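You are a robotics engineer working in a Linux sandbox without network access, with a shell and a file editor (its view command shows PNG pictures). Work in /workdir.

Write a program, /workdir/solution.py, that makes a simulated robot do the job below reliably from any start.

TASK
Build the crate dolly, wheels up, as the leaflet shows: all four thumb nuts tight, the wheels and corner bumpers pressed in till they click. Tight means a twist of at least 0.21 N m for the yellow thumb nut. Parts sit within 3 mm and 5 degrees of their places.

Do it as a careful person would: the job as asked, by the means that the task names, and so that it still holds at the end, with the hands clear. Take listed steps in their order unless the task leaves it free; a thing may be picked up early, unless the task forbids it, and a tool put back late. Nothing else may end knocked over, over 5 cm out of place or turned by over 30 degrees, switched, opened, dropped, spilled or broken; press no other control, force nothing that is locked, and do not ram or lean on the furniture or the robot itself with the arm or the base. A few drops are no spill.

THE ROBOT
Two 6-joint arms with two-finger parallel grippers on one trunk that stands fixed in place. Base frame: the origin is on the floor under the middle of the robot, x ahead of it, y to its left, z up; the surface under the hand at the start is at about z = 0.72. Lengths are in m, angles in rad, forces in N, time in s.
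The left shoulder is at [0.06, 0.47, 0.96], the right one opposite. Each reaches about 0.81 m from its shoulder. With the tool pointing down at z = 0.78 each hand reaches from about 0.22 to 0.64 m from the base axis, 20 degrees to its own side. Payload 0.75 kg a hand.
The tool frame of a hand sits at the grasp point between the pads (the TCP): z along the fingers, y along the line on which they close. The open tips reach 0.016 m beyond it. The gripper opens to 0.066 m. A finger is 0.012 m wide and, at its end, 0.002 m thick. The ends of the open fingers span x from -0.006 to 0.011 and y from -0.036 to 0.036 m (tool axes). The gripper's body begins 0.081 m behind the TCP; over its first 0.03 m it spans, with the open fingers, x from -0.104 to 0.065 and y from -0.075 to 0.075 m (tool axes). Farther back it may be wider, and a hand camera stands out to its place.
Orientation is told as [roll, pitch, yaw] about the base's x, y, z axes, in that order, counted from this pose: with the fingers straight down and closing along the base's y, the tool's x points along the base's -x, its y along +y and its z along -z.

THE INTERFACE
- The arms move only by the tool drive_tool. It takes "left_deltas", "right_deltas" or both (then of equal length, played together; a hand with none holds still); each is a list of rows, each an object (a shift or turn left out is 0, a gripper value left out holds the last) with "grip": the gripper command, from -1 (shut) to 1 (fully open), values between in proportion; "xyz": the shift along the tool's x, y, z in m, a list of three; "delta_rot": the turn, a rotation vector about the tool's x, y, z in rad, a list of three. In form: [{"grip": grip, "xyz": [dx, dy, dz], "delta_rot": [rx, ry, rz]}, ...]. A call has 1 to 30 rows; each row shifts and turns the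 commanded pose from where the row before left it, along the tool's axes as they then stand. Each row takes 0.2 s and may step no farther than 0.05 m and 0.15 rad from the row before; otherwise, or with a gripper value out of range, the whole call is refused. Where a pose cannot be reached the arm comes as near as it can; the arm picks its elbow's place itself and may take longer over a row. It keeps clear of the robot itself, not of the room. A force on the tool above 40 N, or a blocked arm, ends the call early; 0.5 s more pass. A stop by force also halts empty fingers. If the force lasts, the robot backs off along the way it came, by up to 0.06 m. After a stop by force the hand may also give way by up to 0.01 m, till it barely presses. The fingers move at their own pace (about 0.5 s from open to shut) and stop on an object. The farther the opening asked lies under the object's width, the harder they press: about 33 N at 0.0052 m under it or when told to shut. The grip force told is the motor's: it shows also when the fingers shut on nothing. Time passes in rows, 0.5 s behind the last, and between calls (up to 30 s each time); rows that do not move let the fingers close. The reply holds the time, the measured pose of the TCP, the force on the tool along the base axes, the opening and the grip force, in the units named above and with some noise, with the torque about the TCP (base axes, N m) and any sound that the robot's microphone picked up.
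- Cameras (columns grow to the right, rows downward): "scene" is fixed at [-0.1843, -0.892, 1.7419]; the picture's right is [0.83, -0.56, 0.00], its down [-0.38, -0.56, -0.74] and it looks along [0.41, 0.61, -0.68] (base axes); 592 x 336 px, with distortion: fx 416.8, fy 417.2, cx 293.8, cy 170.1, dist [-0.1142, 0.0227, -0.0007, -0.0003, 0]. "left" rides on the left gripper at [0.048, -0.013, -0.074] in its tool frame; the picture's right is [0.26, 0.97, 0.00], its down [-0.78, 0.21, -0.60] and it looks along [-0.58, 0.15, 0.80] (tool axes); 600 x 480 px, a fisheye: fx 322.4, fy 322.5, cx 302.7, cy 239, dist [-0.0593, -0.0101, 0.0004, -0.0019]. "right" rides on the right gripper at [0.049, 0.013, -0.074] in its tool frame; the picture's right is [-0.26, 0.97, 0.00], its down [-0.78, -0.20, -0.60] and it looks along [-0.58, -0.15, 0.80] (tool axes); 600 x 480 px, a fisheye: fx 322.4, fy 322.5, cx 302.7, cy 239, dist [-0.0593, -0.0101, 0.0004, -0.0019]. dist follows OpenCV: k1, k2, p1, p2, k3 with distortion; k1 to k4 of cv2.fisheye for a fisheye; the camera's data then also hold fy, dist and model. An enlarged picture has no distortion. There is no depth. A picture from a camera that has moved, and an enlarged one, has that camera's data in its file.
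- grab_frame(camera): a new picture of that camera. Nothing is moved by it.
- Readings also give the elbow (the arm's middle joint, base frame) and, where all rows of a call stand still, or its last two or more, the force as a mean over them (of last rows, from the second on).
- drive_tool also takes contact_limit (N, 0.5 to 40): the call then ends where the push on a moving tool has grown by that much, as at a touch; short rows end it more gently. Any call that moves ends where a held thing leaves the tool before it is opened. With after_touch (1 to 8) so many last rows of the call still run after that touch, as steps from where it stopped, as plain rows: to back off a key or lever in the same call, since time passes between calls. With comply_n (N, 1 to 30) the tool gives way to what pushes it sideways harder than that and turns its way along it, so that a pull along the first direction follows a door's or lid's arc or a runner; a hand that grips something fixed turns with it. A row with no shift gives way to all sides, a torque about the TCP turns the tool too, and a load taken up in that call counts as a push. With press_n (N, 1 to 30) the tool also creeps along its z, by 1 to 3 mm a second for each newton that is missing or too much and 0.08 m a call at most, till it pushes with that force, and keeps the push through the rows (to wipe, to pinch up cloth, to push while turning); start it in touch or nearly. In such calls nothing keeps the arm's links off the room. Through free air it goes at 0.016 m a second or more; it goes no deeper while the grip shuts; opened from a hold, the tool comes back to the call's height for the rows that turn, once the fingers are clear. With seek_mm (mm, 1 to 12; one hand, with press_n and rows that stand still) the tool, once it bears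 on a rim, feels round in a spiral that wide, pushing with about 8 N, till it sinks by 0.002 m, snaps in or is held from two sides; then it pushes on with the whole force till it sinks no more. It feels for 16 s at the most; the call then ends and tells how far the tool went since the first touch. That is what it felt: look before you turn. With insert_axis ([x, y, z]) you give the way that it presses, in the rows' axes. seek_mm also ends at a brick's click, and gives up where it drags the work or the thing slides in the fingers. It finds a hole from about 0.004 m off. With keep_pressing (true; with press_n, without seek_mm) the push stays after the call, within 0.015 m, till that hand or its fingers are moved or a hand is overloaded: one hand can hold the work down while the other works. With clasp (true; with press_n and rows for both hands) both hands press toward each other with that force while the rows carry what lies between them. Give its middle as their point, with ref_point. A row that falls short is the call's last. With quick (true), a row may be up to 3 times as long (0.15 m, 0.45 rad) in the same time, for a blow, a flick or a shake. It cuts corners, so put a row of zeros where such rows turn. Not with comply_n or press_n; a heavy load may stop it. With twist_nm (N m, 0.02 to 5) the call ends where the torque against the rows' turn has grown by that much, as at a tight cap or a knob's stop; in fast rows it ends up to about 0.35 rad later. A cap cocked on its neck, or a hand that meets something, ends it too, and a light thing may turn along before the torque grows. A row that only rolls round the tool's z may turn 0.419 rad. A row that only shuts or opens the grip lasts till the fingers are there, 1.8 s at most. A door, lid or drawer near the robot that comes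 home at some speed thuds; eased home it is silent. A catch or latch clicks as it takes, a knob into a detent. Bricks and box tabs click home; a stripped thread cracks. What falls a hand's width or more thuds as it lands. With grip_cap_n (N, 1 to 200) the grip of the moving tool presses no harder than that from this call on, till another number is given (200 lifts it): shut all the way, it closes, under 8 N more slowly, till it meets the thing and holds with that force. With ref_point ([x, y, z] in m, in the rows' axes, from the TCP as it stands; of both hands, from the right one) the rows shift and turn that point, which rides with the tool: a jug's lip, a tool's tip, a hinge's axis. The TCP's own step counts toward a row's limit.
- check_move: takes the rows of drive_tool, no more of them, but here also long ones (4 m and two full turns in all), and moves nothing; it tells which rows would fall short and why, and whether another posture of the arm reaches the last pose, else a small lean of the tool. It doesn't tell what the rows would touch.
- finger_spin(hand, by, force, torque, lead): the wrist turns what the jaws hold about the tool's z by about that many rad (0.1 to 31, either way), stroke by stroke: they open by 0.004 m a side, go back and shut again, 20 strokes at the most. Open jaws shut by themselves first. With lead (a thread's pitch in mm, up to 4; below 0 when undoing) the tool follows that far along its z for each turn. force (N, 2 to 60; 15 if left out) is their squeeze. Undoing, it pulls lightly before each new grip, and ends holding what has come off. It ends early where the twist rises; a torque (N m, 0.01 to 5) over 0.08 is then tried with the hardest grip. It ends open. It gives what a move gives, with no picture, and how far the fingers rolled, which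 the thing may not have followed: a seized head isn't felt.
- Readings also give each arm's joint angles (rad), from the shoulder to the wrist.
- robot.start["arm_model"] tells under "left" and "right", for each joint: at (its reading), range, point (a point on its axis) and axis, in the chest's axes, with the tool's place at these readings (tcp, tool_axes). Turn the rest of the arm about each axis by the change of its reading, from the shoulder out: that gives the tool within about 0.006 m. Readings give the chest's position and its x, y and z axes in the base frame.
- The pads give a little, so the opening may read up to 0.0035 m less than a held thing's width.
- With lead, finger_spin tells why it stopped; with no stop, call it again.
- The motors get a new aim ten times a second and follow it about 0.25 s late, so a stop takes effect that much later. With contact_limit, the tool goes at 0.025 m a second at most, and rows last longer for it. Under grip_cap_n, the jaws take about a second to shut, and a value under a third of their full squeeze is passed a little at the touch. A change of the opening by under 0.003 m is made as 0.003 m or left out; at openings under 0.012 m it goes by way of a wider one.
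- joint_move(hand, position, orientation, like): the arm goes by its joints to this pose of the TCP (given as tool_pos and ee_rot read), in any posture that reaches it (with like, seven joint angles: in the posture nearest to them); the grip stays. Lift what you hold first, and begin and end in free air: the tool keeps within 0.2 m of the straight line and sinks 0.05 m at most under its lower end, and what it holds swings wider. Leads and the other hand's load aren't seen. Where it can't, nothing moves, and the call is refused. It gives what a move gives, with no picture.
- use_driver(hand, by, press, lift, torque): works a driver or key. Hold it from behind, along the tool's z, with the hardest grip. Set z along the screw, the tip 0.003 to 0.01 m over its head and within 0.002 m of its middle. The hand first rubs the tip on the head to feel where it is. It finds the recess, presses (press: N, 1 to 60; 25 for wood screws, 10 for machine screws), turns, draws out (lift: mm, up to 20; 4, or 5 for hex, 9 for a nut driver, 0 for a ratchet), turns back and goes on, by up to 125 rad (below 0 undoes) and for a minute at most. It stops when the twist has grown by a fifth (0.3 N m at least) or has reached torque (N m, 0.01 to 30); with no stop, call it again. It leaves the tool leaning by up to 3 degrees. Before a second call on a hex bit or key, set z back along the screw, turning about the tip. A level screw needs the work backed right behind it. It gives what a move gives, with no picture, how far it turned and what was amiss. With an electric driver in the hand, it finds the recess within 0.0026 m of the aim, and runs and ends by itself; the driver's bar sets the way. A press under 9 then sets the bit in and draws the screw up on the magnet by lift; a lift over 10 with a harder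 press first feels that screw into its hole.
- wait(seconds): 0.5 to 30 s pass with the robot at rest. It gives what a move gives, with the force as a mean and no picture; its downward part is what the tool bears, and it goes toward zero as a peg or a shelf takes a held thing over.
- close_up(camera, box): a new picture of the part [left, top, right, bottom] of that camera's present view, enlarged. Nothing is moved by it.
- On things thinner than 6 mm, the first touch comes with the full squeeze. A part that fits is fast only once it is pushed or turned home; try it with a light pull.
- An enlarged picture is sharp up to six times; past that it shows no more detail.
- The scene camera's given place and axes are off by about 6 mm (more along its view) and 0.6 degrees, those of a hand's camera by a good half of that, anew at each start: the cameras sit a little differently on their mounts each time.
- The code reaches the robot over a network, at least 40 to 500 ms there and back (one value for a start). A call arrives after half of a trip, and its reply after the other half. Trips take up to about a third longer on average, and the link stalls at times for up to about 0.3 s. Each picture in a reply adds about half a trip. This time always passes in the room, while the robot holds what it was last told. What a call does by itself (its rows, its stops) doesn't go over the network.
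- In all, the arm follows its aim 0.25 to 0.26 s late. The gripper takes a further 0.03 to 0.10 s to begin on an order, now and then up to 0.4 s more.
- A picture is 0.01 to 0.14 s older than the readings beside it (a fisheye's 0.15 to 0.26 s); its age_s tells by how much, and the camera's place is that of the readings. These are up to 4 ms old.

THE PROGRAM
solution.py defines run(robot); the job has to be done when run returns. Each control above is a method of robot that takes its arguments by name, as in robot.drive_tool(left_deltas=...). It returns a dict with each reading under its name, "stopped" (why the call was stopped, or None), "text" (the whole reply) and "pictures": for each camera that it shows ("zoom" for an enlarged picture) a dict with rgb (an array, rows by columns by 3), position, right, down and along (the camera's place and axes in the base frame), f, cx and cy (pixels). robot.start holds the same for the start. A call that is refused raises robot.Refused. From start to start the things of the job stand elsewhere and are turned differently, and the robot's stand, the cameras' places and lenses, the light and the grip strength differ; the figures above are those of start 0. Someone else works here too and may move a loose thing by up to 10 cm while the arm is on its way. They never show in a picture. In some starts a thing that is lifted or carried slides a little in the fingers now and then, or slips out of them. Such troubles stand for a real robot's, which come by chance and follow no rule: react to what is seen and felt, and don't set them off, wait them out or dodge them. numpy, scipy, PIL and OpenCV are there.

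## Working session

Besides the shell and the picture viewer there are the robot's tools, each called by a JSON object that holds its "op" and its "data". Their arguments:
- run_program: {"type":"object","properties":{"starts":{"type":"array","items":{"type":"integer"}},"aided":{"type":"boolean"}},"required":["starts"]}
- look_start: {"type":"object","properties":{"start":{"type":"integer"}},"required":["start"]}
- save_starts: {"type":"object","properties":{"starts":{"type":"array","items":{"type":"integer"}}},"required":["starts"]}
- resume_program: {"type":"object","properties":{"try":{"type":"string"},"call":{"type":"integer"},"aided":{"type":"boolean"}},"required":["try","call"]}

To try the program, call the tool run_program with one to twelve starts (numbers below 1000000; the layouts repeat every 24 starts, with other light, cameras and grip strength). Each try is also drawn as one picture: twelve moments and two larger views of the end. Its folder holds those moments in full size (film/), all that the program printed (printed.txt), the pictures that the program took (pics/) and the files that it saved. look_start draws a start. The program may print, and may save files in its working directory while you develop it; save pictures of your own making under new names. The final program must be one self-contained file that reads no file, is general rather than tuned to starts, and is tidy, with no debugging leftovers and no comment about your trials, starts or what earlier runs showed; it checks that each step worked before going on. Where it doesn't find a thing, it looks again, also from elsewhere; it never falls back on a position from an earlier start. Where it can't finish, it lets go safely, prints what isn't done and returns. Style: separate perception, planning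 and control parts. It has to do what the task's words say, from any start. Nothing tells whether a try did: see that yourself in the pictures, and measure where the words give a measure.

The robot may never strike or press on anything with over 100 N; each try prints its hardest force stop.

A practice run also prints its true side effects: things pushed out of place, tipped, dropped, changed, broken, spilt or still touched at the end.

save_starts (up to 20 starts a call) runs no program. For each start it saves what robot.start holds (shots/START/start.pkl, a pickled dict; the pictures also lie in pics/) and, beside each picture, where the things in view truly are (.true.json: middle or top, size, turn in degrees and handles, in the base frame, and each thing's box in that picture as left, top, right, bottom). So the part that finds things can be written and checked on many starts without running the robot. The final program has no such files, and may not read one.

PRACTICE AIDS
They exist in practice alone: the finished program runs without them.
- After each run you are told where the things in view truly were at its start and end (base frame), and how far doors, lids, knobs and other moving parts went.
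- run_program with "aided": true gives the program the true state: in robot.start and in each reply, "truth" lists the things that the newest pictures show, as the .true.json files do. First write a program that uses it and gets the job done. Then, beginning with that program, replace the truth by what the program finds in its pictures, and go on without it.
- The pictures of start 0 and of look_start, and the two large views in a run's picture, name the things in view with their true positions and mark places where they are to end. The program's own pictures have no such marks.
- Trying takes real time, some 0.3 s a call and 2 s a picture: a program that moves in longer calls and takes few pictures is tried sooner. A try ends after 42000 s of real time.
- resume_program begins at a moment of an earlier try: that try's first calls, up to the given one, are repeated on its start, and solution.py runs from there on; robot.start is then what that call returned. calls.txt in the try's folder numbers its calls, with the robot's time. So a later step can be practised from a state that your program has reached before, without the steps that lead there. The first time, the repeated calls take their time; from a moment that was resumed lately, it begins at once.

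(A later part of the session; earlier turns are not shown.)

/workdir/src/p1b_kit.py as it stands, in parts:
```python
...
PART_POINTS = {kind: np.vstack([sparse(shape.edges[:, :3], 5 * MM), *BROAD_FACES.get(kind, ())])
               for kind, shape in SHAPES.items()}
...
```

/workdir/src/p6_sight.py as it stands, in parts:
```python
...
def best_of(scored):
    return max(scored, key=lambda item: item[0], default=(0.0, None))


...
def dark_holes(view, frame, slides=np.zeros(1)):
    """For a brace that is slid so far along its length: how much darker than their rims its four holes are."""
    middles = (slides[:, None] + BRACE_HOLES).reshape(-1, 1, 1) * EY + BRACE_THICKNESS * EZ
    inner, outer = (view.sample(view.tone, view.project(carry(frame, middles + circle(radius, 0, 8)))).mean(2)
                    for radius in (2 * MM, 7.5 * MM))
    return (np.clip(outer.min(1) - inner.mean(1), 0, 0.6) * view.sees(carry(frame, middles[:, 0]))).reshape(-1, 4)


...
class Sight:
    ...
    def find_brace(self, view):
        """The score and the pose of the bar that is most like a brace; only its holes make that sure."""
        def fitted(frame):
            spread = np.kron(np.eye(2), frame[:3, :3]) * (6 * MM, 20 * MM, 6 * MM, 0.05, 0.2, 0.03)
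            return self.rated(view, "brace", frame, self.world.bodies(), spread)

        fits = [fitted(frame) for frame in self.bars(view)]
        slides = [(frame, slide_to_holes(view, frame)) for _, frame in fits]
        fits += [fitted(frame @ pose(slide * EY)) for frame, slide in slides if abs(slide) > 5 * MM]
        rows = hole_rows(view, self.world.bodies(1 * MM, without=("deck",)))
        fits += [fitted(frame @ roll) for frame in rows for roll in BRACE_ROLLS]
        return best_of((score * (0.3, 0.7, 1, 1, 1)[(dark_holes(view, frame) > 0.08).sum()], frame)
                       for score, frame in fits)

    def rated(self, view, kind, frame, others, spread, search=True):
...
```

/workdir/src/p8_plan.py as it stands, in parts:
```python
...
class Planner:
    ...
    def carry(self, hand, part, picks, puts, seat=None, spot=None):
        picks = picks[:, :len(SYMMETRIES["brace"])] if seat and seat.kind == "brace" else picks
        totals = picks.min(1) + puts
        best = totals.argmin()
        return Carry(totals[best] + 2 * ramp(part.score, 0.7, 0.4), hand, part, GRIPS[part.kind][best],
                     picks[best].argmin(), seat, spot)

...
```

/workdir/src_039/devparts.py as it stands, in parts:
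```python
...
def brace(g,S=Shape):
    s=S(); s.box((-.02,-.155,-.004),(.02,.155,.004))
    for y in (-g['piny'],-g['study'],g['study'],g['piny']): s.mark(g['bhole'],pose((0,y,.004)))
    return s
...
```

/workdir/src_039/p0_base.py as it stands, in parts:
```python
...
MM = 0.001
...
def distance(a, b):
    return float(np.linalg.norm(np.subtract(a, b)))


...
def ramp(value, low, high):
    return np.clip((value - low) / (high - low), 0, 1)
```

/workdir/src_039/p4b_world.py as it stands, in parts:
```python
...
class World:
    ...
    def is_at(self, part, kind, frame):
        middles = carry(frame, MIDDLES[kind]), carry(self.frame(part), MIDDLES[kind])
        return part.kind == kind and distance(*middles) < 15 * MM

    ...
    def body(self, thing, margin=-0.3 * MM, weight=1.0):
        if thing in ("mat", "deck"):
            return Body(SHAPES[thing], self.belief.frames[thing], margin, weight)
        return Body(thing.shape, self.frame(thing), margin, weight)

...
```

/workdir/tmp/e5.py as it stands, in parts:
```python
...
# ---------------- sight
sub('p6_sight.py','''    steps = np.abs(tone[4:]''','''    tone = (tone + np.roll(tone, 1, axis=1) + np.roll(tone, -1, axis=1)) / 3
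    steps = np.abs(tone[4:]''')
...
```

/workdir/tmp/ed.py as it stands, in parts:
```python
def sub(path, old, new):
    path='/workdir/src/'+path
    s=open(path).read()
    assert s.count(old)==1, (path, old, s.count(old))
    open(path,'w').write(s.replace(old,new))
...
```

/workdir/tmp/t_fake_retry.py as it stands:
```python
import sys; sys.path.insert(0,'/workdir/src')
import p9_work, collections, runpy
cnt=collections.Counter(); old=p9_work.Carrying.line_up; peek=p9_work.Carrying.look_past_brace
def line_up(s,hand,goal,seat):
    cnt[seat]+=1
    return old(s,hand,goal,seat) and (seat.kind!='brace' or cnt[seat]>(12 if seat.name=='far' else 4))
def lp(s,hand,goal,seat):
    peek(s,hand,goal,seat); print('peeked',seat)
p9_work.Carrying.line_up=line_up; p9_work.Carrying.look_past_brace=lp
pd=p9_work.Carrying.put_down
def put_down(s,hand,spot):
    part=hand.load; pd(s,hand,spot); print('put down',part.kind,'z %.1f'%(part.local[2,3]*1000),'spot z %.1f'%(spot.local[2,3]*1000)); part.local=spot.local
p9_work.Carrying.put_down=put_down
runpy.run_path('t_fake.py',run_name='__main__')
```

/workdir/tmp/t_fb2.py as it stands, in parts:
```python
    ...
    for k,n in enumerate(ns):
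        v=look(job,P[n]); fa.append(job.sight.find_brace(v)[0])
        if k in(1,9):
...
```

```bash
cd /workdir/tmp; python3 - <<'E'
from ed import *
sub('p6_sight.py','''        return best_of((score * (0.3, 0.7, 1, 1, 1)[(dark_holes(view, frame) > 0.08).sum()], frame)
                       for score, frame in fits)
''','''        return best_of((score * self.likelihood(view, frame), frame) for score, frame in fits)

    def likelihood(self, view, frame):
        """For a loose brace at this pose: its holes should show, and it should not reach into anything."""
        if any(part.seat and self.world.is_at(part, "brace", frame) for part in self.world.parts):
            return 0.0
        points = carry(frame, PART_POINTS["brace"])
        depth = -min(self.world.body(name).distance(points).min() for name in ("mat", "deck"))
        return (0.3, 0.7, 1, 1, 1)[(dark_holes(view, frame) > 0.08).sum()] * (1 - 0.3 * ramp(depth, 1.5 * MM, 5 * MM))
''')
sub('p6_sight.py','"""The score and the pose of the bar that is most like a brace; only its holes make that sure."""','"""The score and the pose of the bar, or the row of holes, that is most like a brace."""')
E
sed -i "s/v=look(job,P\[n\]); fa.append(job.sight.find_brace(v)\[0\])/v=look(job,P[n]); sc,F=job.sight.find_brace(v); fa.append(sc*(not any(w.is_at(p,'brace',F) for p in w.parts)))/" t_fb2.py
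(timeout 560 python3 t_fb2.py 165 166 167 168 > d1.txt 2>&1 & timeout 560 python3 t_fb2.py 169 170 173 175 > d2.txt 2>&1; wait); cat d1.txt d2.txt;  (python3 t_fin.py 176 81-89 236-236 253-255 271-275 > f176.txt 2>&1 &  python3 t_fin.py 171 80-88 146-146 > f171.txt 2>&1; wait); cat f176.txt f171.txt
```

```text
165 false [20. 21. 24.] ['0.92 [-135. -172.   10.] t0', '0.85 [-135.  172.   10.] t0']
166 false [17. 18. 21.] ['0.95 [-135. -172.   10.] t0', '0.80 [-135.  172.    9.] t1']
167 false [18. 19. 19.] ['0.86 [-135. -173.   10.] t1', '0.96 [-135.  172.   10.] t0']
168 false [18. 19. 20.] ['0.67 [-132. -177.    3.] t8', '0.67 [-134.  172.   10.] t1']
169 false [19. 19. 19.] ['0.64 [-134. -172.    9.] t1', '0.62 [-131.  176.    4.] t18']
170 false [18. 21. 23.] ['0.75 [-135. -172.    9.] t4', '0.78 [-135.  172.    9.] t5']
173 false [20. 21. 22.] ['0.82 [-135. -172.   10.] t1', '0.87 [-135.  172.   10.] t1']
175 false [16. 18. 19.] ['0.87 [-135. -172.   10.] t1', '0.93 [-135.  173.   10.] t0']
mat [492. -81. 726.]
81 l [-143.  122.] 1 1 0.67 [-88. 120.  14.] [  0. -43.   1.] [40. -0.]
83 l [-118.  145.] 1 1 0.57 [-88. 120.  14.] [  1. -45.   0.] [40. -0.]
85 l [-82. 161.] 1 1 0.26 [-94. 126.  25.] [ 3. -4.  1.] [40. -0.]
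87 l [-34. 146.] 1 1 0.17 [236. 352. -12.] [-0. 36.  3.] [40. -0.]
89 l [-235.  136.] 1 1 0.74 [-87. 121.  16.] [  0. -49.   1.] [40. -0.]
236 r [ -58. -141.] 0 1 0.10 [  54. -240.   13.] [ -4.  -9. -24.] [ 44. -42.]
253 l [-94. 162.] 1 1 0.49 [-100.  125.    6.] [ 0. 17. -0.] [ 44. -42.]
255 l [-242.  140.] 1 1 0.63 [-100.  125.    6.] [ 0. 16. -1.] [ 44. -42.]
271 l [-236.  136.] 1 1 0.62 [-100.  125.    6.] [ 0. 16. -1.] [ 45. -43.]
273 l [-260.   66.] 1 1 0.59 [-100.  125.    6.] [ 0. 17. -1.] [ 45. -43.]
275 l [-114.  105.] 1 1 0.56 [-100.  125.    7.] [ 0. 17. -0.] [ 45. -43.]
mat [492.  20. 726.]
80 r [-149. -165.] 1 1 0.64 [-105. -157.    8.] [ -28.   -0. -178.] [40.  0.]
82 r [ -89. -127.] 1 1 0.47 [-107. -156.    7.] [ 35.   0. 176.] [40.  0.]
84 r [-169. -184.] 1 1 0.31 [-105. -365.    7.] [ 32.   1. 177.] [40. -0.]
86 r [ -59. -148.] 1 1 0.14 [-102. -142.   37.] [  -8.  -10. -179.] [40. -0.]
88 r [-242. -138.] 1 1 0.70 [-106. -157.    7.] [ -31.    0. -177.] [40. -0.]
146 r [-169. -184.] 1 1 0.56 [-105. -157.    5.] [-1. 20. -0.] [40. -0.]
```

```bash
cd /workdir; ls; cp -r src src_043; python3 build.py final; python3 tmp/lint.py solution.py; awk 'length>120' solution.py | head; wc solution.py
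```

```text
build.py
mkres.sh
pics
runs
shots
solution.py
src
src_018
src_020
src_021
src_022
src_022b
src_023
src_024
src_025
src_027
src_034
src_035
src_036
src_039
src_old
start0
tmp
3420 lines
once: ['__len__', '__str__']
undefined: ['refusal']
attr never read: []
twice: []
  3419  19749 168060 solution.py
```

```bash
cd /workdir/tmp; (time timeout 560 python3 t_plan.py $(seq 0 11) > plan_a.txt 2>&1) 2>&1 | grep real & (time timeout 560 python3 t_plan.py $(seq 12 23) > plan_b.txt 2>&1) 2>&1 | grep real; wait; grep -c . plan_a.txt plan_b.txt; grep -E "STUCK|NOROUTE|Traceback|Error" plan_a.txt plan_b.txt | head; tail -5 plan_a.txt
```

```text
real	1m14.697s
real	1m17.349s
plan_a.txt:12
plan_b.txt:12
7 (0.05, 0.05) 6s n35 top862 [2, 4, 4, 4, 4] Lbr:n8/8 Lnu:@m-20,3851/0 Lnu:@m20,2750/0 Rbr:@d-12,-6516/16 <<-94,0 p8>> Lbr:f8/8 Rfo:fr0/2 Lfo:fl0/2 Rfo:nr0/2 Lfo:nl8/8 Lnu:fl0/2 flP8 Rnu:fr8/6 frP8 Lnu:nl0/2 flP8 Rnu:nr13/10 frP8 Lwh:fl1/2 fl5 Rwh:fr1/2 fr5 Rwh:nr40/48!10 fr2 Lwh:nl40/48!10 fl5 Lbu:fl0/2 fl5 Rbu:fr5/8 fr5 <<40,0 p8>> Rbu:nr12/12 fr0 Lbu:nl12/12 fl0
8 (0.05, -0.05) 10s n38 top866 [2, 4, 4, 4, 4] Rbr:n0/0 Rbr:@d-12,016/16 Lfo:@m-140,3300/0 Rfo:@m-60,-3850/0 Rfo:@m-60,-2750/0 <<-94,-33 p8>> Rbr:f2/2 Rfo:fr0/2 Lfo:nl0/2 Rfo:nr0/2 Lfo:@m-20,27524/24!6 Lfo:fl16/16 Rnu:fr0/2 frP8 Lnu:nl7/6 flP8 Lnu:fl24/23 frPNone Rnu:nr21/15 frP8 Rwh:fr0/2 fr5 Lwh:fl45/43!7 fl11 Lwh:nl40/48!9 fl2 Rwh:@m105,-32835/55!13 Rwh:nr0/2 fr5 Rbu:fr0/2 fr2 Lbu:fl16/16 fl11 <<40,0 p8>> Lbu:nl0/0 fl0 Rbu:nr9/0 fr0
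9 (0, 0) 5s n32 top866 [2, 4, 4, 4, 4] Rbr:n0/0 Rbr:f31/31 Rfo:fr8/8 Lfo:nl0/0 Lfo:fl16/16 Rfo:nr1/0 Rnu:nr1/0 frP8 Lnu:nl8/8 flP8 <<-72,0 p8>> Rnu:fr8/7 frP8 Lnu:fl12/11 flP8 Rwh:fr0/1 fr5 Rwh:nr1/1 fr1 Lwh:fl45/44!7 fl5 Lwh:nl40/49!10 fl1 Lbu:fl0/1 fl5 Rbu:fr0/1 fr1 <<40,0 p8>> Lbu:nl2/0 fl0 Rbu:nr12/12 fr0
10 (0.1, -0.1) 6s n37 top867 [2, 4, 4, 4, 4] Rbr:n0/0 Rbr:@d-12,-408/8 <<-94,22 p8>> Rbr:f2/2 Rfo:fr0/2 Lfo:nl0/2 Rfo:nr12/12 Lfo:fl31/31 Rnu:fr22/22 frP8 Lnu:nl9/13 frPNone Rnu:nr30/30 frP8 <<-94,-55 p8>> Lnu:@m-140,2200/0 Rnu:fl24/22 frPNone Rwh:fr1/2 fr2 Rwh:nr15/2 fr2 Lwh:nl30/15 fr5 <<-135,22 p8>> Lwh:@m15,32850/40!10 Lwh:fl0/15 fl12 Rbu:fr3/8 fr0 Lbu:fl16/16 fl12 <<40,0 p8>> Rbu:nr8/8 fr0 Lbu:nl8/8 fl6
11 (0, 0) 5s n32 top863 [2, 4, 4, 4, 4] Rbr:n0/0 Rbr:f31/31 Rfo:fr8/8 Lfo:fl15/16 Lfo:nl0/0 Rfo:nr1/0 Rnu:nr5/0 frP8 Lnu:nl12/12 flP8 <<-50,22 p8>> Rnu:fr8/7 frP8 Lnu:fl13/11 flP8 Rwh:fr0/1 fr1 Lwh:fl0/1 fl1 Lwh:nl39/49!10 fl1 Rwh:nr40/49!10 fr1 Lbu:fl0/1 fl1 Rbu:fr0/1 fr1 <<40,0 p8>> Rbu:nr1/0 fr0 Lbu:nl4/8 fl0
```

```bash
cd /workdir/tmp; (time timeout 560 python3 t_fake.py 1 10 > fake_a.txt 2>&1) 2>&1 | grep real & (time timeout 560 python3 t_fake_retry.py 0 19 > fake_b.txt 2>&1) 2>&1 | grep real; wait; tail -8 fake_a.txt; tail -8 fake_b.txt
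```

```text
real	0m31.486s
real	0m33.453s
The near right nut was tightened with 0.49 N m.
1 calls 981 time 1660 troubles []
The dolly is built.
The far left nut was tightened with 0.49 N m.
The far right nut was tightened with 0.49 N m.
The near left nut was tightened with 0.49 N m.
The near right nut was tightened with 0.49 N m.
10 calls 1074 time 1829 troubles []
put down brace z 2.0 spot z 4.0
The dolly is built.
The far left nut was tightened with 0.49 N m.
The far right nut was tightened with 0.49 N m.
The near left nut was tightened with 0.49 N m.
The near right nut was tightened with 0.49 N m.
Setback (1 x): the far brace does not go on.
19 calls 1130 time 1895 troubles ['the far brace does not go on']
```

```bash
cd /workdir; python3 build.py final; cp solution.py tmp/final_043.py; grep -n "#D\|open(\|pickle" solution.py | head; head -40 solution.py
```

```text
3420 lines
"""Builds the crate dolly in the leaflet's order: braces, forks, thumb nuts, wheels, bumpers.

Perception fits the outlines of the mat, the deck and the parts to the hand cameras' pictures, which also
corrects the arms' readings. Planning chooses each step anew from what is known, and has the deck moved
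nearer where a seat is out of reach. Control carries a step out and checks it by sight, feel or sound.
Poses are 4 x 4 matrices; lengths are in metres and angles in radians unless told otherwise.
"""
import math
from collections import Counter, namedtuple
from contextlib import contextmanager, suppress
from functools import cache
from itertools import combinations, permutations, product

import cv2
import numpy as np
from scipy.spatial import ConvexHull
from scipy.spatial.transform import Rotation

MM = 0.001
DEG = math.pi / 180
EX, EY, EZ = np.eye(3)


# ======================================================================
# Rigid motions
# ======================================================================

def unit(v):
    v = np.asarray(v, float)
    return v / np.maximum(np.linalg.norm(v, axis=-1, keepdims=True), 1e-12)


def distance(a, b):
    return float(np.linalg.norm(np.subtract(a, b)))


def turn(vector):
    return cv2.Rodrigues(np.array(vector, float))[0]
```

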